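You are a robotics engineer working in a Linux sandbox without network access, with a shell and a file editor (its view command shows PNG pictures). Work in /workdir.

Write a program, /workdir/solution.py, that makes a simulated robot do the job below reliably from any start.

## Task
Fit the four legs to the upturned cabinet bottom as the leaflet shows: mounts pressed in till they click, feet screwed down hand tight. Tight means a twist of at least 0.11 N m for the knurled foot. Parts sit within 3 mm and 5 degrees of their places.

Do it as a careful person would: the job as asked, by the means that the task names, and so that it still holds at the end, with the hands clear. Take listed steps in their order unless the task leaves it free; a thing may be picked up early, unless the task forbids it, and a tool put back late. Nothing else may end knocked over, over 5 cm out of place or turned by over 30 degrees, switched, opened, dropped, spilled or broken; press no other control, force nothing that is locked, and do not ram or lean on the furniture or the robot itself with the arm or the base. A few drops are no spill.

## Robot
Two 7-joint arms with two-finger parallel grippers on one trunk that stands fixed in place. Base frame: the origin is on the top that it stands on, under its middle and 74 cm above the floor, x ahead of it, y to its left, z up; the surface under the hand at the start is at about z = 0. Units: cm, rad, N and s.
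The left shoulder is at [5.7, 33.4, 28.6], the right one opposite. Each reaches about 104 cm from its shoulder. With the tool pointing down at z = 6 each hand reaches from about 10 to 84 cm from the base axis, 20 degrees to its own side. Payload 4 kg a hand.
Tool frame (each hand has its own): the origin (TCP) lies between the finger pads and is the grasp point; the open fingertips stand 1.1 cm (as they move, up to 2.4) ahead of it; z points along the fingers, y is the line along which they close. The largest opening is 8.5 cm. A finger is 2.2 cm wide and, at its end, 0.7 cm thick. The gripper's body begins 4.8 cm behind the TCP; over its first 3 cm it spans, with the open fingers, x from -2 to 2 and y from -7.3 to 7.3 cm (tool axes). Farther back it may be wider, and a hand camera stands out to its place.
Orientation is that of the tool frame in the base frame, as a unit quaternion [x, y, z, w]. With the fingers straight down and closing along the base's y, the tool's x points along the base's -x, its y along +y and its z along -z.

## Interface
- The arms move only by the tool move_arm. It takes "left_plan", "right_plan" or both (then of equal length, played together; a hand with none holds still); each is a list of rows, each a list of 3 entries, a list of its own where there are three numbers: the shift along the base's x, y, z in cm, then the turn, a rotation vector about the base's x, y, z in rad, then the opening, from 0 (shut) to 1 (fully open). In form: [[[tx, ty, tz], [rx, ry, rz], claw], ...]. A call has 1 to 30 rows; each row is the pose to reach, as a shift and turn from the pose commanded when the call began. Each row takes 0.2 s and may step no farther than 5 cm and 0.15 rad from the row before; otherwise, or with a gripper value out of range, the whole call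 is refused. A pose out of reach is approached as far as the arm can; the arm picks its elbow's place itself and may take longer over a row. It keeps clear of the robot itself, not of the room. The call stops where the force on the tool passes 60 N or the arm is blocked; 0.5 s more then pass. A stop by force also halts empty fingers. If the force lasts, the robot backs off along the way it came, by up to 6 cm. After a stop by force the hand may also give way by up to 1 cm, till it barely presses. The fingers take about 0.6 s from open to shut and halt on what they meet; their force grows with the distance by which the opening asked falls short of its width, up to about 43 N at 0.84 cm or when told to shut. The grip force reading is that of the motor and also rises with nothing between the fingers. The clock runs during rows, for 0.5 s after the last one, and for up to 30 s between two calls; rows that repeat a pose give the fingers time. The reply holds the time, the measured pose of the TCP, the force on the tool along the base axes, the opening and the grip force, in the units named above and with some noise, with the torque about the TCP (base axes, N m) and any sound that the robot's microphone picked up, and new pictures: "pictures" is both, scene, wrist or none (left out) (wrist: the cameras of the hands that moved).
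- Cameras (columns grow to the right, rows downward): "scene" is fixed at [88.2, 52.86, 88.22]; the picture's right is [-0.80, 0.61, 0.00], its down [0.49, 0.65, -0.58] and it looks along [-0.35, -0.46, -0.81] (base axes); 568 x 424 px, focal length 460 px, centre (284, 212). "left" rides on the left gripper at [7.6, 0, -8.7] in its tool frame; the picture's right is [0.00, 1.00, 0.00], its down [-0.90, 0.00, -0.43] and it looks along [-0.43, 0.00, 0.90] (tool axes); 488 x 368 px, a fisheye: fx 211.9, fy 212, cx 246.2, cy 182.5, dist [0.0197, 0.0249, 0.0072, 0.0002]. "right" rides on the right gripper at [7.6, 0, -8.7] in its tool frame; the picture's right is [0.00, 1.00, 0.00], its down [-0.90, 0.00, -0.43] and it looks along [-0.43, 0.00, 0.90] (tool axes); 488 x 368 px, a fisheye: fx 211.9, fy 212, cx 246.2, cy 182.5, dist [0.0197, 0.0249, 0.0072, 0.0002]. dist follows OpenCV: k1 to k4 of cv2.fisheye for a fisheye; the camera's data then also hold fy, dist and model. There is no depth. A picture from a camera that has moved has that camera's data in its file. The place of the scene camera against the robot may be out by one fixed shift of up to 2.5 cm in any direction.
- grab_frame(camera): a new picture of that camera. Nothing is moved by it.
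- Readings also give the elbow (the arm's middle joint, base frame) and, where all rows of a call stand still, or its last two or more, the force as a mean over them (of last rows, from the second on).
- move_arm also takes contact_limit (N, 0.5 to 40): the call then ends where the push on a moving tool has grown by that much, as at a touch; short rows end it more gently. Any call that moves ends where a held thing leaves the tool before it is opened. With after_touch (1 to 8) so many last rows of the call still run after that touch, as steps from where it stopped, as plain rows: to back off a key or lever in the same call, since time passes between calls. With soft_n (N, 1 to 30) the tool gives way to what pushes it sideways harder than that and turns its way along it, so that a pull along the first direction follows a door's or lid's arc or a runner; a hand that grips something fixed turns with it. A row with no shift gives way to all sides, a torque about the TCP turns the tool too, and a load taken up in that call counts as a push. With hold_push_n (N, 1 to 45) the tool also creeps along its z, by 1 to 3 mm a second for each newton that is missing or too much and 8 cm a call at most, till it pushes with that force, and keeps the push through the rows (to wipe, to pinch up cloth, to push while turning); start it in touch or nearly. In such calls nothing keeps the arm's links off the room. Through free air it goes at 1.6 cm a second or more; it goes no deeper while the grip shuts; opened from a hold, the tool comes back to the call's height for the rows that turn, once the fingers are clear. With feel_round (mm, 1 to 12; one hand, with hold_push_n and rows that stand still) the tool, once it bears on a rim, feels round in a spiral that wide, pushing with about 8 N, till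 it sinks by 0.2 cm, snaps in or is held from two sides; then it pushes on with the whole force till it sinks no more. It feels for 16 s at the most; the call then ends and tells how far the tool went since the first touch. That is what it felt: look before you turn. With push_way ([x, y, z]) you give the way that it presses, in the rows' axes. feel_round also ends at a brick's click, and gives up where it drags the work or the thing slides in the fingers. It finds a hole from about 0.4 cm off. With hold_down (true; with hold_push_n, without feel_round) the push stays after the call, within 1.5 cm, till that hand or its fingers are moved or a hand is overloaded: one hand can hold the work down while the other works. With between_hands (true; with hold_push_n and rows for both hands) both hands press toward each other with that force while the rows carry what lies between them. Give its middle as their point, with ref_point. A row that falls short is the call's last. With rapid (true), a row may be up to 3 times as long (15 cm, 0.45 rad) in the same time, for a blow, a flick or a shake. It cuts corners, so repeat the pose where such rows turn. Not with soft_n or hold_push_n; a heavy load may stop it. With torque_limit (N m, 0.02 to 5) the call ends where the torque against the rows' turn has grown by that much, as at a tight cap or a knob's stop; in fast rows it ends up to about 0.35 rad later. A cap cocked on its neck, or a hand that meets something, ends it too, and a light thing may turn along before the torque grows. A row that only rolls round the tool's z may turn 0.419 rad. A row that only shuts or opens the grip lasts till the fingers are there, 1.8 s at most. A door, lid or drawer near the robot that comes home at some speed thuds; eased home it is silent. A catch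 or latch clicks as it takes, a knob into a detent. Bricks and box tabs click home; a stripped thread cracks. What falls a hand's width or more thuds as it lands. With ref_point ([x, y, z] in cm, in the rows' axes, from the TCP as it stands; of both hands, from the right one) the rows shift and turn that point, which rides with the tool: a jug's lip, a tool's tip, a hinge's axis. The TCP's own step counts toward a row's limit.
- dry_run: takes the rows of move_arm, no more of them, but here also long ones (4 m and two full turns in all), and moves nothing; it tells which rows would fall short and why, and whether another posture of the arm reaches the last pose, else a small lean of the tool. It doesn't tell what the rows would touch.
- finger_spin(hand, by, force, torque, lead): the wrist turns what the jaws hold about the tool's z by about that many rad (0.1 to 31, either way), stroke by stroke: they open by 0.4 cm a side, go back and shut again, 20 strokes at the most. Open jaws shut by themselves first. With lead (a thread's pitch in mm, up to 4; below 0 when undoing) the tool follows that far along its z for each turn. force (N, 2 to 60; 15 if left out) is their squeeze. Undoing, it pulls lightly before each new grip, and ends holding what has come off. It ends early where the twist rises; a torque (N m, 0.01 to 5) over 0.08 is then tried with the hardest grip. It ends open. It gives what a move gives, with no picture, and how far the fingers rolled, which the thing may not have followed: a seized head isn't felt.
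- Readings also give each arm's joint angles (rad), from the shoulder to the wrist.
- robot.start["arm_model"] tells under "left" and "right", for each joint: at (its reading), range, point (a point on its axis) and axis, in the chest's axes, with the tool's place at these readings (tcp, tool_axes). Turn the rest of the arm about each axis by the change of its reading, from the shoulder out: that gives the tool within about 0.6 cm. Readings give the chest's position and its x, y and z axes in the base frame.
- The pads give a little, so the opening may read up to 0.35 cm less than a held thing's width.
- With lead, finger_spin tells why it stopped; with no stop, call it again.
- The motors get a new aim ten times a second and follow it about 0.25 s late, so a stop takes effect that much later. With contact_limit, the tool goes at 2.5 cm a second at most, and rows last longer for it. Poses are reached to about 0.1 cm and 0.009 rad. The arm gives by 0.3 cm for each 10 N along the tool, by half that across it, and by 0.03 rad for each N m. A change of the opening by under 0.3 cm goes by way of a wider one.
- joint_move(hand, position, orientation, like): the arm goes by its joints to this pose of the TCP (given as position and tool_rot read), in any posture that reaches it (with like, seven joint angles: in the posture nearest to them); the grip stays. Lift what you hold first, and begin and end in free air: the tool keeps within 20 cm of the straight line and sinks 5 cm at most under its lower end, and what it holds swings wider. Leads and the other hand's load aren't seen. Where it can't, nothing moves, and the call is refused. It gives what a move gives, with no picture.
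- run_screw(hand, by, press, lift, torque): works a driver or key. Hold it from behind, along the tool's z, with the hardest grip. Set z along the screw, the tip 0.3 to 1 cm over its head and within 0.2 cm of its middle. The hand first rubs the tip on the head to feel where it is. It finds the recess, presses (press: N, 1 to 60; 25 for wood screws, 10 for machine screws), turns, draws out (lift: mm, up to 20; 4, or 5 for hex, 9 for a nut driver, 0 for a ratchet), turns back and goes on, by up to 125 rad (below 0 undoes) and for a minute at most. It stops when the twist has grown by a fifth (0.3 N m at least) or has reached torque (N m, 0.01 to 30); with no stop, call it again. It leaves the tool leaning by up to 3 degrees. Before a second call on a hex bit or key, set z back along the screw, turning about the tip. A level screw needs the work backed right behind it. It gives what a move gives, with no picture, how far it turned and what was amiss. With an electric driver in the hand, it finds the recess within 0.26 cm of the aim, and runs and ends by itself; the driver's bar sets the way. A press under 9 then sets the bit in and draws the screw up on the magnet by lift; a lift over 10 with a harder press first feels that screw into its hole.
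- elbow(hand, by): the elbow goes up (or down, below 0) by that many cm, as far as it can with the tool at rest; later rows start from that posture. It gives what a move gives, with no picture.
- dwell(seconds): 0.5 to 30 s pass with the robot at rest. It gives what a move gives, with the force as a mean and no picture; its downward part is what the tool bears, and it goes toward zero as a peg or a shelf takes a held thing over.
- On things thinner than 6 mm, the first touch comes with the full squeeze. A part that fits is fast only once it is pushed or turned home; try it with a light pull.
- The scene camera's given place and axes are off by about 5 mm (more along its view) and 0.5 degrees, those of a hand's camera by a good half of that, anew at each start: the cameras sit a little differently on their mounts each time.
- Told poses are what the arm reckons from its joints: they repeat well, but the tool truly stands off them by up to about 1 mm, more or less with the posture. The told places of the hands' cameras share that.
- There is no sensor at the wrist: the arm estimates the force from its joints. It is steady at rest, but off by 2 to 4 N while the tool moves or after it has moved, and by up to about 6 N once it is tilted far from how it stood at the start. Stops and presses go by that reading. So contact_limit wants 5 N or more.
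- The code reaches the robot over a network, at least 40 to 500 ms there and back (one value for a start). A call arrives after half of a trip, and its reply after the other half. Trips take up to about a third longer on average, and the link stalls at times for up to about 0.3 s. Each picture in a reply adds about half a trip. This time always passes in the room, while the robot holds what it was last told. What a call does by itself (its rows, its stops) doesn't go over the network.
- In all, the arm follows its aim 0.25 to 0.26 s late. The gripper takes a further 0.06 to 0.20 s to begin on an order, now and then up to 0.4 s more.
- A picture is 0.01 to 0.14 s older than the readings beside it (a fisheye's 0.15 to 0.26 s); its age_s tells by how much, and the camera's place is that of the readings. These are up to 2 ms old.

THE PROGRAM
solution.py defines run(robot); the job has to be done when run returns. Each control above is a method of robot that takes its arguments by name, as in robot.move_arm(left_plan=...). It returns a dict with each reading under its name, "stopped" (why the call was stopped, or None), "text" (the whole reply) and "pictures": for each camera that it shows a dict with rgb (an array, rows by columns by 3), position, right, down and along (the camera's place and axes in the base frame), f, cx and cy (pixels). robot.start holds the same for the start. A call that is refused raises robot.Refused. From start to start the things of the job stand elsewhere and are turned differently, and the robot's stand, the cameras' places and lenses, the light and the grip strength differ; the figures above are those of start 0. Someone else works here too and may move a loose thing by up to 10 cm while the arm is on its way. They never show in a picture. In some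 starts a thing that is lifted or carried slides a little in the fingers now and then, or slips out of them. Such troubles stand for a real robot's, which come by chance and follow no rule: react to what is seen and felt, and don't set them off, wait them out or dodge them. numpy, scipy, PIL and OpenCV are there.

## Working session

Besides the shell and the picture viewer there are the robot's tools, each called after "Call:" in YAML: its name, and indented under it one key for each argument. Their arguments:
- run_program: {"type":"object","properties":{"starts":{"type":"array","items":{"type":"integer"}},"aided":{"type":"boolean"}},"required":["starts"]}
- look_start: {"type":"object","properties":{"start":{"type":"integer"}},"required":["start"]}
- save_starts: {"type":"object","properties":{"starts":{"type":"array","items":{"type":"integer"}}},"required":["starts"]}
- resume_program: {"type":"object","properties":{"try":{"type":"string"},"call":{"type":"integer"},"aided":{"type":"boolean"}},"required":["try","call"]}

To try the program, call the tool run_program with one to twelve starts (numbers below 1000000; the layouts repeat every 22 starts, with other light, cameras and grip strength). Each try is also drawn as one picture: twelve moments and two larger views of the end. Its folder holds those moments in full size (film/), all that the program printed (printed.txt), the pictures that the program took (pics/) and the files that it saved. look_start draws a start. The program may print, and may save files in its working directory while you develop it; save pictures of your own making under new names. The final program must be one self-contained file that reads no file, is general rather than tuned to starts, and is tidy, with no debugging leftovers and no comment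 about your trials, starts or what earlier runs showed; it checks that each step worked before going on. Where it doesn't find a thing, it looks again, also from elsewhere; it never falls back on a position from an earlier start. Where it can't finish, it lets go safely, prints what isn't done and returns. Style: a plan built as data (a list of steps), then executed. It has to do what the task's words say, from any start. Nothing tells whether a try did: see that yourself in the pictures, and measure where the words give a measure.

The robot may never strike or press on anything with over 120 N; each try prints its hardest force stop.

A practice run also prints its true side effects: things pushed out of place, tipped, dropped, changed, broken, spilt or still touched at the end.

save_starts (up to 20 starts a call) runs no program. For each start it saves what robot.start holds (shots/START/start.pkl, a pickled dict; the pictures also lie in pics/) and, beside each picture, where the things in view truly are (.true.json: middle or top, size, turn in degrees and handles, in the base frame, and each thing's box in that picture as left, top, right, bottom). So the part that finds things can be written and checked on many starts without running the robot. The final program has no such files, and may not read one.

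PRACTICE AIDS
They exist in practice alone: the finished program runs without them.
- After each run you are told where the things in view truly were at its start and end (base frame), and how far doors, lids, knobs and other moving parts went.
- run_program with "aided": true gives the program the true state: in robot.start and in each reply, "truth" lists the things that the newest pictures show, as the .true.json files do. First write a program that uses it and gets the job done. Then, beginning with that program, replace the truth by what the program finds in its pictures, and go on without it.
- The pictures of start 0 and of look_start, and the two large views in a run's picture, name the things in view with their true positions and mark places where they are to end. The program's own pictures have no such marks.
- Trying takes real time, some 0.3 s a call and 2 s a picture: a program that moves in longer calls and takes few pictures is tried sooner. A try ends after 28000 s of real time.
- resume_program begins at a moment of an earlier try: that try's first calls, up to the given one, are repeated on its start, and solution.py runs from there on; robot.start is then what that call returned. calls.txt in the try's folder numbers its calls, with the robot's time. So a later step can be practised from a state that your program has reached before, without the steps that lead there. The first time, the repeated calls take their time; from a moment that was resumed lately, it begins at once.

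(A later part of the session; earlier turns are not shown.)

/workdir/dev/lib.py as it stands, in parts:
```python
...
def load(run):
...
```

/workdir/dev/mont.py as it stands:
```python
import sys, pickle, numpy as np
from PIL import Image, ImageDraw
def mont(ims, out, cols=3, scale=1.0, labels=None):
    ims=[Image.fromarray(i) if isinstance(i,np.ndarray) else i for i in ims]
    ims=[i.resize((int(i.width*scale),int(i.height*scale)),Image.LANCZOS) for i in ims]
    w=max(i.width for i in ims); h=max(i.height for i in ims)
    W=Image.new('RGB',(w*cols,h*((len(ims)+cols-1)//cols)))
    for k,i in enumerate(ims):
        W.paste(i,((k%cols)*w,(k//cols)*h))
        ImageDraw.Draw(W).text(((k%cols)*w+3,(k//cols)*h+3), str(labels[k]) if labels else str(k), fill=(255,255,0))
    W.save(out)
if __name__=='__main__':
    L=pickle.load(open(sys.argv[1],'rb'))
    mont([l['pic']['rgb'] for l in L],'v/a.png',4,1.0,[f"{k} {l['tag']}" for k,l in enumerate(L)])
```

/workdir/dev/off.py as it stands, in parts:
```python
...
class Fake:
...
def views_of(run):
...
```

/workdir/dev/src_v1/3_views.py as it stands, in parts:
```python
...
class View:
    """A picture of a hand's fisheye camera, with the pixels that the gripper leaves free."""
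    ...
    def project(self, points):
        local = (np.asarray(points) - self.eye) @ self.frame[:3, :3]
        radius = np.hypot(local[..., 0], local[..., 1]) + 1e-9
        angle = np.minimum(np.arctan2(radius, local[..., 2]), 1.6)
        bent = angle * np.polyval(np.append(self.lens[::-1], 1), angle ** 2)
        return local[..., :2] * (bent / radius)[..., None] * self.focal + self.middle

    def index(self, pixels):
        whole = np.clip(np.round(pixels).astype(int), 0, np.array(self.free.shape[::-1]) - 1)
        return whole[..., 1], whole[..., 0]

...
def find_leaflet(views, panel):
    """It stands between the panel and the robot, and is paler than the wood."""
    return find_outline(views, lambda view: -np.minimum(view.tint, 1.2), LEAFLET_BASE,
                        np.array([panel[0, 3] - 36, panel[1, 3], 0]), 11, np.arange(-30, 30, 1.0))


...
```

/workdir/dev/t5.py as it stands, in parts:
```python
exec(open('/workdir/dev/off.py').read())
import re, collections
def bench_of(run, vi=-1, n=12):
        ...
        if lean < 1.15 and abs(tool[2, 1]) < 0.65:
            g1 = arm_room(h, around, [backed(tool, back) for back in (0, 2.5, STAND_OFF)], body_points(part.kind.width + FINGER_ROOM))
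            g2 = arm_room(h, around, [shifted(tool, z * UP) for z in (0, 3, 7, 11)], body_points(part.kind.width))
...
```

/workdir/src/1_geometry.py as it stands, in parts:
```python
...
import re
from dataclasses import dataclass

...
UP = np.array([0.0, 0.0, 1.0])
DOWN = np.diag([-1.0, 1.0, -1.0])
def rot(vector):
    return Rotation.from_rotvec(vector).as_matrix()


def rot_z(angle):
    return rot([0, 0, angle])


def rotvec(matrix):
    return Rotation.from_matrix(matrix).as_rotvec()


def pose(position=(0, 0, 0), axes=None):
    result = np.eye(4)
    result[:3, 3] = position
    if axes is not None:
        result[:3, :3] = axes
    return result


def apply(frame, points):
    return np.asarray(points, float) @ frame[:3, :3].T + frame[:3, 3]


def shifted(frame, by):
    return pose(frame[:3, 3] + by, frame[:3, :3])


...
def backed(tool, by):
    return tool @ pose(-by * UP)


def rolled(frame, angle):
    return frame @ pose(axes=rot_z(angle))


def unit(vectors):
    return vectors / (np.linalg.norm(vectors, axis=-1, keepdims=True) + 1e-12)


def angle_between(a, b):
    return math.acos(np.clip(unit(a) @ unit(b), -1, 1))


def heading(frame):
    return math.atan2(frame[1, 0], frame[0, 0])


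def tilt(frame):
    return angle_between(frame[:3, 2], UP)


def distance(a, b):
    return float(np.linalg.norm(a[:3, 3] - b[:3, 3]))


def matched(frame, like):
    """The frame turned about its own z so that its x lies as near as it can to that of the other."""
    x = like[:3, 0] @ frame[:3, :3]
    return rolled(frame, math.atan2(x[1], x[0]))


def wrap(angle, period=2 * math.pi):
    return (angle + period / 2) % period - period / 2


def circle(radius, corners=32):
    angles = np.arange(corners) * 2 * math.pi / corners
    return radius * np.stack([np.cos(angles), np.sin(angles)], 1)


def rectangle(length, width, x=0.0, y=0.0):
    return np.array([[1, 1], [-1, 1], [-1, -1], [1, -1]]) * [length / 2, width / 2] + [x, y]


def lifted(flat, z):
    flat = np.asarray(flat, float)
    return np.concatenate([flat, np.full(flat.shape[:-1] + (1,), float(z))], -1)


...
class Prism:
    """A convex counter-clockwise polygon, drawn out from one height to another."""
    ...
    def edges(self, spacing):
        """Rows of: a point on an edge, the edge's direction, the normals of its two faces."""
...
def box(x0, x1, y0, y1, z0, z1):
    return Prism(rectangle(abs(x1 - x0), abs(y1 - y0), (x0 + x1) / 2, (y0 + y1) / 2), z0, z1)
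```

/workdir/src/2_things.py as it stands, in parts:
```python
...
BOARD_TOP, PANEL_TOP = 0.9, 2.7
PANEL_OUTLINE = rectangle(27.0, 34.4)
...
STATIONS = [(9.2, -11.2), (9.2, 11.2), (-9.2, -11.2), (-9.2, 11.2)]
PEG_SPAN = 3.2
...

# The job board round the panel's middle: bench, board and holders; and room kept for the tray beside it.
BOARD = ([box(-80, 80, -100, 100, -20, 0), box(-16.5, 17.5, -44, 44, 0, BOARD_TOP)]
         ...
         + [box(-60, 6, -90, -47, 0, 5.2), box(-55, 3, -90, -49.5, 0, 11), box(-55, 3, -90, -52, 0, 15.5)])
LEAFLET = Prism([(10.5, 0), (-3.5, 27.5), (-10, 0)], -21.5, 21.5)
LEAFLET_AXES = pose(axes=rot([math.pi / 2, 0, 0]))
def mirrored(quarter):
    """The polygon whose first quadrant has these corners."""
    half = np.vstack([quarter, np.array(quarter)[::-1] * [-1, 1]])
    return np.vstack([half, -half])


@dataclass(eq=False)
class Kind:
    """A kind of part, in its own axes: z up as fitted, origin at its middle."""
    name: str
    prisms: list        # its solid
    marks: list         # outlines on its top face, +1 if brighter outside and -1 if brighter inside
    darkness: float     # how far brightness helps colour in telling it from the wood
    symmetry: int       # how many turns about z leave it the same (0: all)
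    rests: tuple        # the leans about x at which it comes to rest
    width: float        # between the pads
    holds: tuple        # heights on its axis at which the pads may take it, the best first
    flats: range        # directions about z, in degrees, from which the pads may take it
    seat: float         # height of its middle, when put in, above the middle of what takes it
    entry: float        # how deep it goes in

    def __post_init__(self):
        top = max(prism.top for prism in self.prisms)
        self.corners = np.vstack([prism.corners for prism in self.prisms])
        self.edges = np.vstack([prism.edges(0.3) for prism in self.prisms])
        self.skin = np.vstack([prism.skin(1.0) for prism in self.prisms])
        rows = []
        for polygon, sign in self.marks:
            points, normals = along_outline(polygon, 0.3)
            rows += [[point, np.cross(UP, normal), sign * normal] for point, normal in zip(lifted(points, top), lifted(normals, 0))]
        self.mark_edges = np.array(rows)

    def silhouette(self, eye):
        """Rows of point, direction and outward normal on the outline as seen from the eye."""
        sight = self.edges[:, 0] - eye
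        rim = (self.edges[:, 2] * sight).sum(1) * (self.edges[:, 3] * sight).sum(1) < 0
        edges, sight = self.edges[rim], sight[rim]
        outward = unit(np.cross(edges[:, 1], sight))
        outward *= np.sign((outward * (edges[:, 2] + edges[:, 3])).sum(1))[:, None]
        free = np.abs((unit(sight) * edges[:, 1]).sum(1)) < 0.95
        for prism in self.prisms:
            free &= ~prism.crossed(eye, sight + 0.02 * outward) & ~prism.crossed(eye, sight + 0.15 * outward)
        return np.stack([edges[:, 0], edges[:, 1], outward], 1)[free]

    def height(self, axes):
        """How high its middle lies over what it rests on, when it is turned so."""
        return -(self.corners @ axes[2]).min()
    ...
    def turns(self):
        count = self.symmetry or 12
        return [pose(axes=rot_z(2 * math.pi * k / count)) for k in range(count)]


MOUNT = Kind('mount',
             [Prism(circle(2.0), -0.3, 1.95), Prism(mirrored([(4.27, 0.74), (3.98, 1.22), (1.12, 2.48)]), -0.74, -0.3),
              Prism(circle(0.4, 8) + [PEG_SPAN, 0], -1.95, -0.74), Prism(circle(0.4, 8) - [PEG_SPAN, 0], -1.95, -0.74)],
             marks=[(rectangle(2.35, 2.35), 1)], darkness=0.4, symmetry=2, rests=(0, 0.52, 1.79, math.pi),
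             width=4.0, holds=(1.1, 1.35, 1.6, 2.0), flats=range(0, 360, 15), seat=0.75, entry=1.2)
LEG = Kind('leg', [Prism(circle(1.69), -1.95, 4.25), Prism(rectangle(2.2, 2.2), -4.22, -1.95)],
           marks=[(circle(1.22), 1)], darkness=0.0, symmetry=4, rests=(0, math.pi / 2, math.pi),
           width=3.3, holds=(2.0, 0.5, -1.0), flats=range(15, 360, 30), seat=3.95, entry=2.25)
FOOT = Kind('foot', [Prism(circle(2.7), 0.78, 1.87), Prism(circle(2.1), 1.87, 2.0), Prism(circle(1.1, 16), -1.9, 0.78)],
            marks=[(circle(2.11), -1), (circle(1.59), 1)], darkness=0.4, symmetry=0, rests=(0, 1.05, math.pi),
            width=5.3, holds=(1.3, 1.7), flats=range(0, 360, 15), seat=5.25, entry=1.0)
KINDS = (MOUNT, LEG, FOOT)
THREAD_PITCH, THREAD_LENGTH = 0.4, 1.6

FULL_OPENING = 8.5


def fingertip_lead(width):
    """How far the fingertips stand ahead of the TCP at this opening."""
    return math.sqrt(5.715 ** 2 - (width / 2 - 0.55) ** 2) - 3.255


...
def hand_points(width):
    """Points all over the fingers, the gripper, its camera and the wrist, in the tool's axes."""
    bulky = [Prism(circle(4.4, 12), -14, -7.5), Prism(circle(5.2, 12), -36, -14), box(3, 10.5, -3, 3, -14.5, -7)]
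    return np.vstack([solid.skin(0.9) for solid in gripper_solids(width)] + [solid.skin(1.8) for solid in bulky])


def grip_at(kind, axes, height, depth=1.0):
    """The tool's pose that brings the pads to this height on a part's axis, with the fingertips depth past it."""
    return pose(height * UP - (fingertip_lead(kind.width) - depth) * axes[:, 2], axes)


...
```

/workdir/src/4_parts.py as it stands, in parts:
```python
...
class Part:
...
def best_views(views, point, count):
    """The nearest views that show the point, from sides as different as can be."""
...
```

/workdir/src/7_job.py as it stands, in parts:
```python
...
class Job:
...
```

```bash
cd /workdir && cp -r src dev/src_v2 && python - <<'E'
import re
p='src/2_things.py'; s=open(p).read()
s=s.replace('''    rests: tuple        # the leans about x at which it comes to rest
    width: float        # between the pads
    holds: tuple        # heights on its axis at which the pads may take it, the best first
    flats: range        # directions about z, in degrees, from which the pads may take it
''','''    rests: tuple        # the leans about x at which it comes to rest
    tips: tuple         # leans about x and y from which it tips upright when let go
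    handles: list       # where the pads may take it: width, heights on its axis, directions in degrees, cost
''')
a=s.index("MOUNT = Kind("); b=s.index("KINDS = ")
s=s[:a]+'''MOUNT = Kind(
    'mount',
    [Prism(circle(2.0), -0.3, 1.95), Prism(mirrored([(4.27, 0.74), (3.98, 1.22), (1.12, 2.48)]), -0.74, -0.3),
     Prism(circle(0.4, 8) + [PEG_SPAN, 0], -1.95, -0.74), Prism(circle(0.4, 8) - [PEG_SPAN, 0], -1.95, -0.74)],
    marks=[(rectangle(2.35, 2.35), 1)], darkness=0.4, symmetry=2, seat=0.75, entry=1.2,
    rests=(0, 0.52, 1.79, math.pi), tips=((0.75, 0), (0, 0.9)),
    handles=[(4.0, (1.1, 1.35, 1.6, 2.0), range(0, 360, 15), 0), (4.96, (-0.5,), (0, 180), 1.0)])
LEG = Kind(
    'leg',
    [Prism(circle(1.69), -1.95, 4.25), Prism(rectangle(2.2, 2.2), -4.22, -1.95)],
    marks=[(circle(1.22), 1)], darkness=0.0, symmetry=4, seat=3.95, entry=2.25,
    rests=(0, math.pi / 2, math.pi), tips=(),
    handles=[(3.3, (2.0, 0.5, -1.0), range(15, 360, 30), 0), (3.4, (2.0, 0.5, -1.0), range(0, 360, 30), 0.4)])
FOOT = Kind(
    'foot',
    [Prism(circle(2.7), 0.78, 1.87), Prism(circle(2.1), 1.87, 2.0), Prism(circle(1.1, 16), -1.9, 0.78)],
    marks=[(circle(2.11), -1), (circle(1.59), 1)], darkness=0.4, symmetry=0, seat=5.25, entry=1.0,
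    rests=(0, 1.05, math.pi), tips=(),
    handles=[(5.3, (1.3, 1.7), range(0, 360, 15), 0), (2.2, (-0.7, -1.2), range(0, 360, 15), 0.6)])
'''+s[b:]
a=s.index("def grip_at(")
s=s[:a]+'''@dataclass(eq=False)
class Hold:
    """A part between the pads."""
    kind: Kind
    frame: np.ndarray   # the part's pose in the tool's axes
    width: float
    pitch: float = 0.0  # of the tool off the part's axis
    cost: float = 0.0

    def tool_at(self, frame):
        """The tool's pose when the part has this one."""
        return frame @ np.linalg.inv(self.frame)


def hold_at(kind, width, axes, height, depth=1.0):
    """The hold with the pads at this height on the part's axis, and the fingertips depth past it."""
    tool = pose(height * UP - (fingertip_lead(width) - depth) * axes[:, 2], axes)
    return Hold(kind, np.linalg.inv(tool), width, angle_between(axes[:, 2], -UP))


@functools.lru_cache(maxsize=None)
def holds(kind):
    """All the ways to hold a part in which only the pads touch it."""
    result = []
    pitches = np.radians([0, 8, 16, 24, 35, 45, 55, 65, 75, 85, 95, 102, 110, 120, 135, 150, 165, 180])
    for width, heights, directions, cost in kind.handles:
        fingers = hand_points(round(width + 0.6, 1))
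        fingers = fingers[np.linalg.norm(fingers, axis=1) < 9]
        for pitch, turn in itertools.product(np.append(pitches, -pitches[1:-1]), np.radians(directions)):
            axes = rot_z(turn) @ DOWN @ rot([0, pitch, 0])
            across_pegs = 0.15 * abs(math.cos(turn)) if kind is MOUNT else 0
            for rank, height in enumerate(heights):
                for depth in (1.0, 0.5):
                    hold = hold_at(kind, width, axes, height, depth)
                    points = apply(hold.tool_at(pose()), fingers)
                    if min(prism.gap(points).min() for prism in kind.prisms) > 0.2:
                        hold.cost = cost + abs(pitch) + across_pegs + 0.2 * rank + 1.0 - depth
                        result.append(hold)
                        break
    return result


'''
s=s.replace('''LEAFLET = Prism(''','''ARM_POSTS = [Prism(circle(6.0, 12) + [6, y], 0, 30) for y in (-33, 33)]
LEAFLET = Prism(''')
a=s.index("# The job board round"); b=s.index("ARM_POSTS")
s=s[:a]+'''# Round the panel's middle: the bench and the job board with its holders, and room kept for the tray beside them.
BOARD = ([box(-80, 80, -100, 100, -20, 0), box(-16.5, 17.5, -44, 44, 0, BOARD_TOP)]
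         + [Prism(rectangle(3.8, 3.8, x, y), 0, 3.7) for x, y in ((-12.5, -34.5), (-12.5, -25), (-8, 24), (-8, 33.5))]
         + [Prism(rectangle(8.8, 2.4, x, y), 0, 2.3) for x in (-2.1, 9.7) for y in (-34.5, -25)]
         + [Prism(rectangle(4.8, 4.8, x, y), 0, 2.3) for x in (2, 10.3) for y in (24, 33.5)])
TRAY = [box(-60, 6, -90, -47, 0, 5.2), box(-55, 3, -90, -49.5, 0, 11), box(-55, 3, -90, -52, 0, 15.5)]
'''+s[b:]
open(p,'w').write(s)
E
cat > src/5_hand.py <<'E'
# ---------------------------------------------------------------- the hands

class Trouble(Exception):
    """Something went wrong that another look and another go may mend."""


class Hand:
    ROLL_RANGE = 2.7                                        # of the wrist, either way, that plans may use
    USUAL_POSTURE = [-0.3, 0.2, -0.3, 1.55, 0.1, 1.5, 0.0]

    def __init__(self, robot, name, side):
        self.robot, self.name, self.side = robot, name, side
        model = robot.start['arm_model'][name]
        chain = np.array([model['point'][k] for k in (1, 3, 5)] + [model['tcp']])
        self.shoulder = chain[0] + robot.start['chest position']
        self.upper_arm, self.forearm, self.hand_length = np.linalg.norm(np.diff(chain, axis=0), axis=1)
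        self.mounting = np.zeros(6)     # the camera's true place against its told one
        self.claw = 1.0
        self.load = None                # the hold on a part, if there is one
        self.latched = None             # whether a mount was last heard to snap in or to pop out
        self.read(robot.start)

    def read(self, reply):
        self.reply = reply
        axes = Rotation.from_quat(reply[self.name + '_tool_rot']).as_matrix()
        self.tool = pose(reply[self.name + '_position'], axes)
        self.width = reply[self.name + '_opening']
        self.joints = reply[self.name + '_joint angles']
        self.twist = reply[self.name + '_moment'][2]
        for sound in re.findall('snap|pop', ' '.join(re.findall('heard:.*', reply['text']))):
            self.latched = sound == 'snap'
        return reply

    def wrist(self, tool):
        return apply(tool, -self.hand_length * UP)

    def elbow(self, tool):
        """Roughly where the elbow is with the tool at this pose; None if the arm can't get there."""
        wrist = self.wrist(tool)
        span = np.linalg.norm(wrist - self.shoulder)
        if not 26 < span < self.upper_arm + self.forearm - 0.9:
            return None
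        way = (wrist - self.shoulder) / span
        along = (span ** 2 + self.upper_arm ** 2 - self.forearm ** 2) / (2 * span)
        elbow = self.shoulder + along * way + math.sqrt(self.upper_arm ** 2 - along ** 2) * unit(UP - way[2] * way)
        return elbow if angle_between(wrist - elbow, tool[:3, 2]) < 2.02 else None

    def easy_turn(self, tool):
        """The turn about the vertical at which the wrist is in the middle of its range there."""
        x, y, _ = self.wrist(tool) - self.shoulder
        return self.side * (math.pi - 0.3) + math.atan2(y, max(x, 30))

    def upright(self, position):
        """The tool's pose there with the fingers down and the wrist at ease."""
        return pose(position, rot_z(self.easy_turn(pose(position, DOWN))) @ DOWN)

    def split(self, tool, near=None):
        """An orientation as a lean from straight down and a turn about the vertical."""
        near = self.easy_turn(tool) if near is None else near
        lean = unit(np.cross(-UP, tool[:3, 2])) * angle_between(-UP, tool[:3, 2])
        return lean, near + wrap(heading(rot(-lean) @ tool[:3, :3] @ DOWN) - near)

    def roll(self, tool):
        return abs(self.split(tool)[1] - self.easy_turn(tool))

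    def is_wound_up(self):
        """Whether the shoulder or the wrist has gone over into a posture that reaches less."""
        return abs(self.joints[0]) > 2.0 or abs(self.joints[4]) > 2.0 or self.joints[5] < 0

    def unwind(self):
        self.read(self.robot.joint_move(hand=self.name, position=self.tool[:3, 3].tolist(), like=self.USUAL_POSTURE,
                                        orientation=Rotation.from_matrix(self.tool[:3, :3]).as_quat().tolist()))

    def path(self, stops, step=4.0, swing=0.13):
        """Poses in small steps from the first stop through the others, with the wrist kept off its ends."""
        poses = []
        wound = self.side * self.joints[6] if stops[0] is self.tool else 0
        lean, turn = self.split(stops[0], self.easy_turn(stops[0]) - wound)
        for start, goal in zip(stops, stops[1:]):
            new_lean, new_turn = self.split(goal, turn)
            if abs(new_turn - turn) > 0.3 or level_distance(start, goal) > 8:
                new_turn = self.split(goal)[1]
            count = max(1, math.ceil(max(distance(start, goal) / step,
                                         (np.linalg.norm(new_lean - lean) + abs(new_turn - turn)) / swing)))
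            for t in np.arange(1, count + 1) / count:
                poses.append(pose((1 - t) * start[:3, 3] + t * goal[:3, 3],
                                  rot((1 - t) * lean + t * new_lean) @ rot_z((1 - t) * turn + t * new_turn) @ DOWN))
            poses.append(goal)
            lean, turn = new_lean, new_turn
        return poses

    def rows(self, poses):
        position, axes = self.tool[:3, 3], self.tool[:3, :3]
        return {self.name + '_plan': [[(frame[:3, 3] - position).tolist(), rotvec(frame[:3, :3] @ axes.T).tolist(),
                                       self.claw] for frame in poses]}

    def can_go(self, stops):
        try:
            return 'fall short' not in self.robot.dry_run(**self.rows(self.path([self.tool, *stops], 30, 0.9)))['text']
        except self.robot.Refused:
            return False

    def play(self, poses, **options):
        """Run through the poses in one call, and tell why it stopped early, if it did."""
        stopped = self.read(self.robot.move_arm(**self.rows(poses), **options))['stopped']
        if self.load and self.width < self.load.width - 1.2:
            name, self.load = self.load.kind.name, None
            raise Trouble(f'the {name} slipped out of the {self.name} hand')
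        return stopped

    def move(self, *stops, step=4.0):
        """Go through the stops in free air."""
        poses = self.path([self.tool, *stops], step)
        for first in range(0, len(poses), 30):
            stopped = self.play(poses[first:first + 30])
            if stopped:
                raise Trouble(f'the {self.name} arm was stopped: {stopped}')
        if distance(self.tool, stops[-1]) > 1.0:
            raise Trouble(f'the {self.name} arm fell short')

    def settle(self, goal):
        """Take up the last millimetre to the goal."""
        for _ in range(3):
            self.move(goal)
            if distance(self.tool, goal) < 0.04 and np.linalg.norm(rotvec(self.tool[:3, :3] @ goal[:3, :3].T)) < 0.005:
                break

    def feel(self, goal, force, step=0.5):
        """Go slowly toward the goal, and tell whether something was touched on the way."""
        step = max(step, distance(self.tool, goal) / 28)
        return bool(self.play(self.path([self.tool, goal], step), contact_limit=force))

    def set_fingers(self, width):
        self.claw = min(1.0, width / FULL_OPENING)
        self.play([self.tool] * 3)

    def still_holds(self):
        try:
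            self.set_fingers(0)
        except Trouble:
            return False
        return True

    def look(self):
        self.play([self.tool], pictures='wrist')
        return View(self.reply['pictures'][self.name], self.tool, round(self.width, 1), self.mounting)


E
cat > src/6_bench.py <<'E'
# ---------------------------------------------------------------- the bench as it is known, and ways across it

CRUISE = 11.0           # the least height for anything that crosses the bench, so that it passes over a standing leg
STAND_OFF = 5.0         # how far behind the grip the hand has a last look
FINGER_ROOM = 1.6       # how much wider than a part the fingers open
MAX_PITCH = 0.45        # a part that is held farther off its axis is stood up and taken anew
STAND_SPOTS = [(0, 0), (7, 0), (0, -8), (0, 8), (-5, 0)]
BELOW = {LEG: MOUNT, FOOT: LEG}


class Bench:
    def __init__(self):
        self.panel = pose([52, 0, PANEL_TOP])   # the middle of the work space, until the panel has been seen
        self.board = None
        self.leaflet = None
        self.loose = []
        self.fitted = {}    # (kind, station) to the part's pose in the panel's axes

    def station(self, number):
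        return self.panel @ pose(lifted(STATIONS[number], 0), rot_z(math.pi / 2))

    def fitted_part(self, kind, number):
        return Part(kind, self.panel @ self.fitted[kind, number])

    def parts(self, without=()):
        return ([part for part in self.loose if part not in without]
                + [self.fitted_part(*key) for key in self.fitted if key not in without])

    def missing(self, least_quality):
        """Whether some part is neither fitted nor known that surely."""
        kinds = [kind for kind, _ in self.fitted] + [part.kind for part in self.loose if part.quality > least_quality]
        return any(kinds.count(kind) < len(STATIONS) for kind in KINDS)

    def scenery(self):
        """Pose and shape of what stands on the bench besides the job."""
        things = [(pose(), post) for post in ARM_POSTS]
        if self.board is not None:
            things += [(self.board, prism) for prism in TRAY]
        if self.leaflet is not None:
            things.append((self.leaflet @ LEAFLET_AXES, LEAFLET))
        return things

    def in_scenery(self, points):
        return np.any([prism.gap(apply(np.linalg.inv(frame), points)) < -0.5 for frame, prism in self.scenery()], 0)

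    def solids(self, without=()):
        solids = [(self.panel, Prism(PANEL_OUTLINE, -1.8, 0))] + self.scenery()
        if self.board is not None:
            solids += [(self.board, prism) for prism in BOARD]
        solids += [(part.frame, prism) for part in self.parts(without) for prism in part.kind.prisms]
        return [(np.linalg.inv(frame), prism, apply(frame, prism.corners)) for frame, prism in solids]

    def base(self, kind, number):
        """The pose of what takes a part at a station: the pair of holes, the mount or the leg."""
        return self.station(number) if kind is MOUNT else self.fitted_part(BELOW[kind], number).frame

    def stands(self, kind, most):
        """Poses in which a part can be left on the middle of the panel, each with its lean, which is under most."""
        leans = [(lean, 0) for lean in kind.rests] + list(kind.tips)
        leans = sorted({(sign * x, sign * y) for x, y in leans for sign in (1, -1) if x + y < most})
        result = []
        for spot, lean, yaw in itertools.product(STAND_SPOTS, leans, np.arange(12) * math.pi / 6):
            axes = rot_z(yaw) @ rot([*lean, 0])
            result.append((self.panel @ pose([*spot, kind.height(axes)], axes), math.hypot(*lean)))
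        return result


def seats(kind, base, lift=0.0):
    """The poses in which a part is home on its base, or lifted above that."""
    return [base @ pose((kind.seat + lift) * UP) @ turn for turn in kind.turns()]


def room(solids, points):
    """The least gap between the points and the solids, as far as it is under 2 cm."""
    least = 2.0
    low, high = points.min(0), points.max(0)
    for inverse, prism, corners in solids:
        near, far = corners.min(0) - 2, corners.max(0) + 2
        if (near < high).all() and (far > low).all():
            close = points[((points > near) & (points < far)).all(1)]
            least = min(least, prism.gap(apply(inverse, close)).min(initial=2.0))
    return least


def body_points(width, load=None):
    points = hand_points(round(width, 1))
    return np.vstack([points, apply(load.frame, load.kind.skin)]) if load else points


def arm_room(hand, solids, tools, body):
    """The least gap round hand, load and forearm at these poses; below 0 if one of them is out of reach."""
    least = 2.0
    for tool in tools:
        elbow = hand.elbow(tool)
        if elbow is None:
            return -9.0
        forearm = np.linspace(hand.wrist(tool), elbow, 12)
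        forearm = (forearm[:, None] + 6 * np.vstack([np.eye(3), -np.eye(3)])).reshape(-1, 3)
        least = min(least, room(solids, apply(tool, body)), room(solids, forearm))
        if least < 0:
            break
    return least


def find_route(hand, bench, start, goal, body):
    """Stops that lead up, across and down to the goal, clear of everything; None if there are none."""
    def raised(frame, z, x=None):
        return pose([frame[0, 3] if x is None else x, frame[1, 3], z], frame[:3, :3])

    lowest = max(start[2, 3], goal[2, 3])
    if level_distance(start, goal) > 12:
        lowest = max(lowest, CRUISE - min((body @ frame[2, :3]).min() for frame in (start, goal)))
    middle, solids = bench.panel[0, 3], bench.solids()
    for z in lowest + np.array([0, 3, 6, 10, 15]):
        if arm_room(hand, solids, hand.path([raised(goal, z), goal], 2.5), body) < 0.15:
            return None
        for via in ([], [start], [goal], [start, goal]):
            stops = [raised(start, z)] + [raised(frame, z, middle) for frame in via] + [raised(goal, z)]
            if arm_room(hand, solids, hand.path(stops, 3.0, 0.25)[1:-2], body) > 1.5:
                return [stop for stop in stops if min(distance(stop, start), distance(stop, goal)) > 0.01] + [goal]
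    return None


def placings(hand, solids, homes, load):
    """Of the homes (pose and cost) for the load, those that the hand can serve, the cheapest first."""
    options = []
    for home, cost in homes:
        tool = load.tool_at(home)
        lean = angle_between(tool[:3, 2], -UP)
        if lean < 1.6 and hand.roll(tool) < hand.ROLL_RANGE and hand.elbow(tool) is not None:
            options.append((cost + 0.3 * lean + 0.05 * hand.roll(tool) ** 2, home, tool))
    for _, home, tool in sorted(options, key=lambda option: option[0]):
        leaving, coming = [tool, backed(tool, STAND_OFF)], [shifted(tool, z * UP) for z in (1, 4, 8)]
        if (arm_room(hand, solids, [tool], body_points(load.width)) > 0.4
                and arm_room(hand, solids, leaving, body_points(load.width + FINGER_ROOM)) > 0.4
                and arm_room(hand, solids, coming, body_points(load.width, load)) > 0.4):
            yield home, tool


def deliveries(hand, bench, load, number):
    """Ways to bring a load to its station: a pose over the bare panel, stops on to beside the seat, and the last pose."""
    kind = load.kind
    poised = [(seat, 0) for seat in seats(kind, bench.base(kind, number), kind.entry)]
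    for home, tool in placings(hand, bench.solids([(BELOW.get(kind), number)]), poised, load):
        ahead = unit(tool[:3, 0] * [1, 1, 0])
        beside = shifted(tool, 3 * UP - 6.5 * ahead)
        middle = shifted(tool, (bench.panel - home)[:3, 3] * [1, 1, 0] - 3.25 * ahead)
        middle[2, 3] = max(beside[2, 3], CRUISE + 4)
        onward = find_route(hand, bench, middle, beside, body_points(load.width, load))
        if onward:
            yield middle, onward, tool


def hold_options(hand, solids, part, most_pitch):
    """The holds on a loose part that leave room all round, the best first."""
    options = []
    for hold in holds(part.kind):
        tool = hold.tool_at(part.frame)
        lean, slant = angle_between(tool[:3, 2], -UP), abs(tool[2, 1])
        if hold.pitch < most_pitch and lean < 1.15 and slant < 0.65 and hand.roll(tool) < hand.ROLL_RANGE:
            options.append((hold.cost + 0.3 * lean + 0.3 * slant + 0.015 * hand.roll(tool) ** 2, hold, tool))
    ready = []
    for cost, hold, tool in sorted(options, key=lambda option: option[0]):
        while ready and ready[0][0] <= cost:
            yield ready.pop(0)[1]
        coming = [backed(tool, back) for back in (0, STAND_OFF / 2, STAND_OFF)]
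        gap = arm_room(hand, solids, coming, body_points(hold.width + FINGER_ROOM))
        if gap > 0.2:
            leaving = [shifted(tool, z * UP) for z in (0, 3, 7, 11)]
            gap = min(gap, arm_room(hand, solids, leaving, body_points(hold.width)))
        if gap > 0.2:
            ready = sorted(ready + [(cost + 0.4 * max(0, 1.2 - gap) ** 2, hold)], key=lambda option: option[0])
    for _, hold in ready:
        yield hold


def hold_plans(hands, bench, part, number):
    """Ways to take a part, the best first: the hand, the hold, and stands for it (None: straight to the station)."""
    around = bench.solids([part])
    aside, station_aside = (frame[1, 3] - bench.panel[1, 3] for frame in (part.frame, bench.station(number)))
    hands = sorted(hands, key=lambda hand: -hand.side * (aside + station_aside))
    near = [hand for hand in hands if hand.side * aside > -18]
    for group in (near, [hand for hand in hands if hand not in near]):
        for hand in group:
            for hold in hold_options(hand, around, part, MAX_PITCH):
                if any(deliveries(hand, bench, hold, number)):
                    yield hand, hold, None
        for most, hand in itertools.product((max(0.1, tilt(part.frame) - 0.4), tilt(part.frame) + 0.4), group):
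            stands = bench.stands(part.kind, most)
            for hold in hold_options(hand, around, part, math.inf):
                if any(placings(hand, around, stands, hold)):
                    yield hand, hold, stands


E
python - <<'E'
p='/workdir/src/1_geometry.py'; s=open(p).read()
s=s.replace('''def matched(''','''def level_distance(a, b):
    return float(np.linalg.norm(a[:2, 3] - b[:2, 3]))


def matched(''').replace("from dataclasses import dataclass","from dataclasses import dataclass, replace")
open(p,'w').write(s)
E
cat > dev/cov.py <<'E'
__name__ = 'x'
exec(open('/workdir/dev/t5.py').read())
def full_bench(px, py, lx, ly, lyaw, kind, last=3):
    job = Job(Fake(12)); b = job.bench
    b.panel = pose([px, py, 2.7]); b.board = shifted(b.panel, -PANEL_TOP * UP); b.leaflet = pose([lx, ly, 0], rot_z(np.radians(lyaw)))
    for k in KINDS:
        for n in range(4):
            if k is kind and n == last: continue
            b.fitted[k, n] = np.linalg.inv(b.panel) @ seats(k, b.base(k, n), -THREAD_LENGTH * (k is FOOT))[0]
        if k is kind: break
    return job, b
def steps_needed(job, b, part, number=3):
    out = []
    for _ in range(5):
        b.loose = [part]
        found = None
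        for h, hold, stands in itertools.islice(hold_plans(job.hands, b, part, number), 40):
            parked = h.upright([46, b.panel[1, 3] + 47 * h.side, 29])
            if find_route(h, b, parked, backed(hold.tool_at(part.frame), STAND_OFF), body_points(hold.width + FINGER_ROOM)):
                found = h, hold, stands; break
        if not found: return out + ['FAIL']
        out.append('%s%d/%.1f' % (h.name[0], np.degrees(hold.pitch), hold.width))
        start = shifted(hold.tool_at(part.frame), 4 * UP)
        b.loose = []
        body = body_points(hold.width, hold)
        if stands is None:
            return out + ([] if any(find_route(h, b, start, m, body) for m, _, _ in deliveries(h, b, hold, number)) else ['NOCARRY'])
        for home, tool in itertools.islice(placings(h, b.solids(), stands, hold), 60):
            if find_route(h, b, start, shifted(tool, 4 * UP), body): break
        else: return out + ['NOROUTE']
        t = tilt(home)
        if part.kind is MOUNT and 0.6 < t < 1.0: home = pose([*home[:2, 3], 2.7 + 1.95], matched(pose(), home)[:3, :3])
        part = Part(part.kind, home, 0.9)
    return out + ['LOOP']
E
cat > dev/t7.py <<'E'
exec(open('/workdir/dev/cov.py').read())
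for run, yaw in (('runs/016_start106', 4), ('runs/016_start112', 0), ('runs/016_start113', 0)):
    job, b = bench_of(run); b.leaflet = rolled(b.leaflet, np.radians(yaw))
    part = [p for p in b.loose if tilt(p.frame) > 0.8 and p.frame[1, 3] > -45][0]
    t = time.time()
    print(run, steps_needed(job, b, part), time.time() - t)
E
sed -i 's/kind.width/hand.load.width/' src/7_job.py; python dev/t7.py
```

```text
runs/016_start106 ['FAIL'] 1.859269380569458
runs/016_start112 ['FAIL'] 3.690746307373047
runs/016_start113 ['FAIL'] 3.7034685611724854
```

```bash
cd /workdir && cat > dev/t8.py <<'E'
exec(open('/workdir/dev/cov.py').read())
def explain(job, b, part):
    around = b.solids([part])
    for h in job.hands:
        why = collections.Counter()
        for hold in holds(part.kind):
            tool = hold.tool_at(part.frame)
            lean = angle_between(tool[:3, 2], -UP)
            if lean < 1.15 and abs(tool[2, 1]) < 0.65 and h.roll(tool) < 2.7:
                g0 = arm_room(h, around, [tool], body_points(hold.width + FINGER_ROOM))
                if g0 < 0.2: continue
                g1 = arm_room(h, around, [backed(tool, back) for back in (2.5, STAND_OFF)], body_points(hold.width + FINGER_ROOM))
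                g2 = arm_room(h, around, [shifted(tool, z * UP) for z in (0, 3, 7, 11)], body_points(hold.width))
                r = 'come%.1f' % g1 if g1 < .2 else 'leave%.1f' % g2 if g2 < .2 else None
                if not r:
                    r = 'up%d lie%d' % tuple(any(placings(h, around, b.stands(part.kind, m), hold)) for m in (0.1, 2))
                    parked = h.upright([46, b.panel[1, 3] + 47 * h.side, 29])
                    r += ' route%d' % bool(find_route(h, b, parked, backed(tool, STAND_OFF), body_points(hold.width + FINGER_ROOM)))
                why[round(np.degrees(hold.pitch)), hold.width, r] += 1
        print(h.name, sorted(why.items()))
if __name__ == 'x' and len(sys.argv) == 1:
  for run, yaw in (('runs/016_start106', 4), ('runs/016_start112', 0), ('runs/016_start113', 0)):
    job, b = bench_of(run); b.leaflet = rolled(b.leaflet, np.radians(yaw))
    part = [p for p in b.loose if tilt(p.frame) > 0.8 and p.frame[1, 3] > -45][0]
    print(run); explain(job, b, part)
E
python dev/t8.py
```

```text
runs/016_start106
right []
left []
runs/016_start112
right [((75, 3.3, 'leave0.1'), 1), ((75, 3.3, 'leave0.2'), 4), ((85, 3.3, 'up0 lie0 route0'), 6), ((95, 3.3, 'up0 lie0 route0'), 6), ((102, 3.3, 'up0 lie0 route0'), 6), ((110, 3.3, 'leave0.1'), 6)]
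left [((95, 3.3, 'up0 lie0 route1'), 1), ((102, 3.3, 'up0 lie0 route1'), 3), ((110, 3.3, 'leave0.1'), 3)]
runs/016_start113
right []
left []
```

```bash
cd /workdir && python - <<'E'
import json
for n in (3, 18, 2):
  for t in json.load(open(f'shots/{n}/pics/000_scene.true.json')):
    if 'leaflet' in t['name']: print(t)
E
cat > dev/t9.py <<'E'
exec(open('/workdir/dev/off.py').read())
ims = []
for run, mid, spot in (('runs/016_start113', [53, -2], [33.4, -25, 3]), ('runs/016_start106', [48, -2], [23, 19, 3])):
    V = views_of(run)
    leaf = find_leaflet(V[1:23], pose([*mid, 0]))[0]
    print(leaf[:3, 3], np.degrees(heading(leaf)))
    P = Prism([(9.65, 0), (-3.5, 26.5), (-9.65, 0)], -21, 21)
    for v in best_views(V[:23], np.array(spot), 3):
        c = np.round(v.project(np.array(spot))).astype(int); half = 70; scale = 3
        M = np.array([[scale, 0, (half - c[0]) * scale], [0, scale, (half - c[1]) * scale]], float)
        im = cv2.warpAffine(v.rgb, M, (2 * half * scale,) * 2, flags=cv2.INTER_CUBIC)
        for p in v.project(apply(leaf @ LEAFLET_AXES, P.edges(1.0)[:, 0])):
            cv2.circle(im, tuple(np.round(M[:, :2] @ p + M[:, 2]).astype(int)), 1, (255, 0, 0), -1)
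        ims.append(im)
mont(ims, 'v/a.png', 3)
E
python dev/t9.py
```

```text
[25.2 -2.2  0. ] 0.0
[18.1 -3.7  0. ] 3.0000000000000004Traceback (most recent call last):
  File "<stdin>", line 4, in <module>
TypeError: string indices must be integers, not 'str'
```

View /workdir/v/a.png

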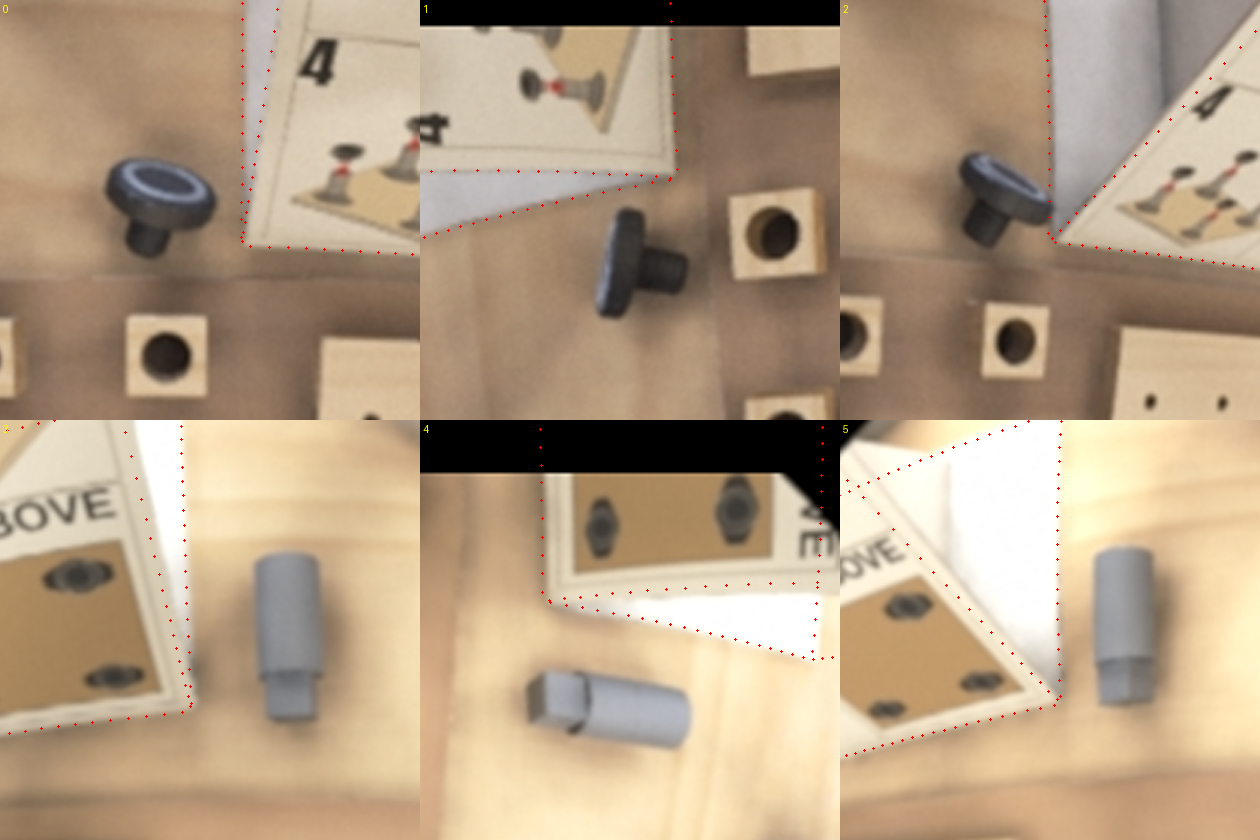

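```bash
cd /workdir && python - <<'E'
p='src/2_things.py'; s=open(p).read()
s=s.replace("LEAFLET = Prism([(10.5, 0), (-3.5, 27.5), (-10, 0)], -21.5, 21.5)","LEAFLET = Prism([(9.8, 0), (-3.5, 26.9), (-9.8, 0)], -21.1, 21.1)")
open(p,'w').write(s)
p='src/6_bench.py'; s=open(p).read()
a=s.index("    def stands("); b=s.index("def seats(")
s=s[:a]+'''    def stands(self, hold, most_lean):
        """Poses in which a held part can be left on the middle of the panel, each with its lean."""
        kind, result = hold.kind, []
        leans = [(lean, 0) for lean in kind.rests] + list(kind.tips)
        leans = sorted({(sign * x, sign * y) for x, y in leans for sign in (1, -1) if x + y < most_lean})
        pads_level = rot_z(0 if kind is MOUNT else -math.atan2(hold.frame[1, 1], hold.frame[1, 0]))
        for lean, yaw in itertools.product(leans, np.arange(12) * math.pi / 6):
            axes = rot_z(yaw) @ rot([*lean, 0]) @ pads_level
            result += [(self.panel @ pose([x, y, kind.height(axes)], axes), math.hypot(*lean)) for x, y in STAND_SPOTS]
        return result


'''+s[b:]
s=s.replace('''        if lean < 1.6 and hand.roll(tool) < hand.ROLL_RANGE and hand.elbow(tool) is not None:''','''        if lean < 1.6 and hand.elbow(tool) is not None and hand.roll(tool) < hand.ROLL_RANGE:''')
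s=s.replace('''        if hold.pitch < most_pitch and lean < 1.15 and slant < 0.65 and hand.roll(tool) < hand.ROLL_RANGE:
            options.append((hold.cost + 0.3 * lean + 0.3 * slant + 0.015 * hand.roll(tool) ** 2, hold, tool))''','''        if hold.pitch < most_pitch and lean < 1.15 and slant < 0.65:
            roll = hand.roll(tool)
            strain = 0.3 * lean + 0.3 * slant + 0.015 * roll ** 2 + (roll > hand.ROLL_RANGE)
            options.append((hold.cost + strain, hold, tool))''')
s=s.replace('''        if gap > 0.2:
            leaving = [shifted(tool, z * UP) for z in (0, 3, 7, 11)]
            gap = min(gap, arm_room(hand, solids, leaving, body_points(hold.width)))
        if gap > 0.2:''','''        if gap > 0.2:
            leaving = [shifted(tool, z * UP) for z in (0.2, 3, 7, 11)]
            gap = min(gap, arm_room(hand, solids, leaving, body_points(hold.width)))
        if gap > 0.2:''')
s=s.replace('''        if (arm_room(hand, solids, [tool], body_points(load.width)) > 0.4
                and arm_room(hand, solids, leaving, body_points(load.width + FINGER_ROOM)) > 0.4''','''        if (arm_room(hand, solids, [tool], body_points(load.width)) > 0.25
                and arm_room(hand, solids, leaving, body_points(load.width + FINGER_ROOM)) > 0.4''')
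s=s.replace('''            stands = bench.stands(part.kind, most)
            for hold in hold_options(hand, around, part, math.inf):
''','''            for hold in hold_options(hand, around, part, math.inf):
                stands = bench.stands(hold, most)
''')
open(p,'w').write(s)
E
sed -i 's/b.stands(part.kind, m)/b.stands(hold, m)/; s/ and h.roll(tool) < 2.7//' dev/t8.py; python dev/t7.py; python dev/t8.py
```

```text
runs/016_start106 ['l149/3.3', 'l85/3.3', 'l0/3.3'] 1.6652097702026367
runs/016_start112 ['l101/3.3', 'l35/3.3', 'l0/3.3'] 0.9004948139190674
runs/016_start113 ['FAIL'] 4.142559289932251
runs/016_start106
right []
left [((150, 3.3, 'up0 lie1 route1'), 1)]
runs/016_start112
right [((75, 3.3, 'leave0.1'), 1), ((75, 3.3, 'leave0.2'), 4), ((85, 3.3, 'up0 lie1 route0'), 4), ((85, 3.3, 'up1 lie1 route0'), 2), ((95, 3.3, 'up0 lie1 route0'), 6), ((102, 3.3, 'up0 lie1 route0'), 6), ((110, 3.3, 'leave0.1'), 6)]
left [((95, 3.3, 'up0 lie1 route1'), 2), ((102, 3.3, 'up0 lie1 route1'), 6), ((110, 3.3, 'leave0.1'), 6), ((150, 3.3, 'up0 lie1 route0'), 1)]
runs/016_start113
right []
left [((45, 5.3, 'leave0.2'), 1)]
```

```bash
cd /workdir && python - <<'E'
p='src/2_things.py'; s=open(p).read()
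a=s.index("            for rank, height in enumerate(heights):"); b=s.index("    return result", a)
s=s[:a]+'''            for (rank, height), depth in itertools.product(enumerate(heights), (1.0, 0.5)):
                hold = hold_at(kind, width, axes, height, depth)
                points = apply(hold.tool_at(pose()), fingers)
                if min(prism.gap(points).min() for prism in kind.prisms) > 0.2:
                    hold.cost = cost + abs(pitch) + across_pegs + 0.2 * rank + 1.0 - depth
                    result.append(hold)
'''+s[b:]
open(p,'w').write(s)
E
cat > dev/t6.py <<'E'
exec(open('/workdir/dev/cov.py').read())
for run, yaw in (('runs/016_start113', 0),):
    job, b = bench_of(run); b.leaflet = rolled(b.leaflet, np.radians(yaw))
    part = [p for p in b.loose if tilt(p.frame) > 0.8 and p.frame[1, 3] > -45][0]
    print(run, part.kind.name, part.frame[:3, 3], part.frame[:3, 2], b.leaflet[:2, 3], len(b.fitted))
    around = b.solids([part])
    for h in job.hands[:1]:
        rows = {}
        for hold in holds(part.kind):
            tool = hold.tool_at(part.frame)
            lean = angle_between(tool[:3, 2], -UP)
            if lean < 1.15 and abs(tool[2, 1]) < 0.65 and h.elbow(tool) is not None:
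                pts = apply(tool, body_points(hold.width + FINGER_ROOM))
                gaps = [room([s], pts) for s in around]
                i = int(np.argmin(gaps)); worst = pts[np.argmin(around[i][1].gap(apply(around[i][0], pts)))]
                key = hold.width, round(np.degrees(hold.pitch))
                row = (round(min(gaps), 2), i, tool[:3, 2], round(h.roll(tool), 1), apply(np.linalg.inv(tool), worst), worst)
                if key not in rows or row[0] > rows[key][0]: rows[key] = row
        for k in sorted(rows): print(h.name, k, *rows[k])
E
python dev/t7.py; python dev/t8.py; python dev/t6.py
```

```text
runs/016_start106 ['l119/3.3', 'l55/3.3', 'l0/3.3'] 2.4131643772125244
runs/016_start112 ['l101/3.3', 'l35/3.3', 'l0/3.3'] 1.3857064247131348
runs/016_start113 ['r75/5.3', 'l0/5.3'] 3.356919765472412
runs/016_start106
right [((85, 3.4, 'come-0.2'), 1), ((85, 3.4, 'up0 lie1 route0'), 2), ((95, 3.4, 'up0 lie1 route0'), 6), ((120, 3.3, 'up0 lie1 route0'), 2), ((135, 3.3, 'come-9.0'), 1)]
left [((120, 3.3, 'up0 lie1 route1'), 2), ((135, 3.3, 'up0 lie1 route1'), 1), ((150, 3.3, 'up0 lie1 route1'), 2)]
runs/016_start112
right [((75, 3.3, 'come0.1'), 1), ((75, 3.3, 'leave0.1'), 1), ((75, 3.3, 'leave0.2'), 4), ((75, 3.3, 'up0 lie1 route1'), 3), ((75, 3.3, 'up1 lie1 route1'), 1), ((85, 3.3, 'up0 lie1 route0'), 8), ((85, 3.3, 'up1 lie1 route0'), 4), ((95, 3.3, 'up0 lie1 route0'), 12), ((95, 3.4, 'up0 lie1 route1'), 4), ((102, 3.3, 'up0 lie1 route0'), 12), ((110, 3.3, 'leave0.1'), 6), ((110, 3.3, 'up0 lie1 route0'), 6), ((120, 3.3, 'come-9.0'), 4)]
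left [((95, 3.3, 'up0 lie1 route1'), 4), ((95, 3.4, 'up0 lie1 route1'), 6), ((102, 3.3, 'up0 lie1 route1'), 12), ((102, 3.4, 'up0 lie1 route1'), 6), ((110, 3.3, 'leave0.1'), 6), ((110, 3.3, 'up0 lie1 route1'), 6), ((120, 3.3, 'up0 lie1 route1'), 6), ((135, 3.3, 'up0 lie1 route1'), 2), ((150, 3.3, 'up0 lie1 route0'), 1)]
runs/016_start113
right [((75, 5.3, 'up0 lie1 route1'), 2), ((75, 5.3, 'up1 lie1 route1'), 2), ((85, 5.3, 'up0 lie1 route1'), 3), ((95, 5.3, 'up0 lie1 route1'), 2), ((102, 5.3, 'up0 lie1 route1'), 2), ((110, 5.3, 'up0 lie1 route1'), 2)]
left [((45, 5.3, 'leave0.2'), 1), ((45, 5.3, 'up1 lie1 route0'), 2)]
runs/016_start113 foot [ 33.44 -27.75   1.77] [-0.8   0.29  0.53] [25.12 -2.25] 11
right (2.2, 85) 0.11 10 [-0.43  0.14 -0.89] 2.5 [-1.95  4.12 -1.3 ] [ 38.41 -25.12   3.34]
right (2.2, 95) -0.15 10 [-0.47  0.43 -0.77] 2.6 [-1.95  4.12 -1.3 ] [ 38.86 -26.26   3.57]
right (2.2, 102) -0.51 10 [-0.56  0.46 -0.69] 2.6 [-1.95  4.12 -1.3 ] [ 39.03 -26.24   3.14]
right (2.2, 110) -0.78 10 [-0.65  0.48 -0.59] 2.7 [-1.95  3.4  -2.03] [ 39.3  -27.16   2.91]
right (2.2, 120) -1.25 10 [-0.75  0.5  -0.44] 2.7 [-1.95  4.12 -2.03] [ 39.77 -26.43   2.32]
right (5.3, 35) -4.83 6 [ 0.31 -0.55 -0.77] 2.4 [  3.55   3.55 -14.  ] [ 23.93 -17.31  11.34]
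right (5.3, 45) -1.69 6 [ 0.16 -0.26 -0.95] 0.9 [-1.95 -5.1  -1.93] [ 30.95 -21.31   4.22]
right (5.3, 55) -0.32 6 [ 0.04 -0.03 -1.  ] 0.9 [-1.1  -4.2   0.77] [ 32.74 -23.03   3.15]
right (5.3, 65) 0.07 6 [-0.03  0.25 -0.97] 0.7 [-1.1  -4.2   1.67] [ 33.33 -23.23   3.38]
right (5.3, 75) 0.47 7 [-0.06  0.52 -0.85] 2.6 [-1.1  -4.2   1.67] [ 30.74 -30.76   0.49]
right (5.3, 85) 0.32 7 [-0.2   0.59 -0.78] 2.7 [-1.1  -4.2   1.67] [ 30.69 -30.65   0.34]
right (5.3, 95) 0.38 6 [-0.47  0.43 -0.77] 2.6 [1.1  3.83 1.67] [ 33.26 -23.73   3.83]
right (5.3, 102) 0.44 6 [-0.56  0.46 -0.69] 2.6 [1.1  3.83 1.67] [ 33.32 -23.79   3.94]
right (5.3, 110) 0.51 6 [-0.65  0.48 -0.59] 2.7 [1.1  3.83 1.67] [ 33.4  -23.86   4.05]
right (5.3, 120) 0.09 9 [-0.75  0.5  -0.44] 2.7 [-3.61 -2.4  -9.12] [ 40.36 -34.56   3.56]
```

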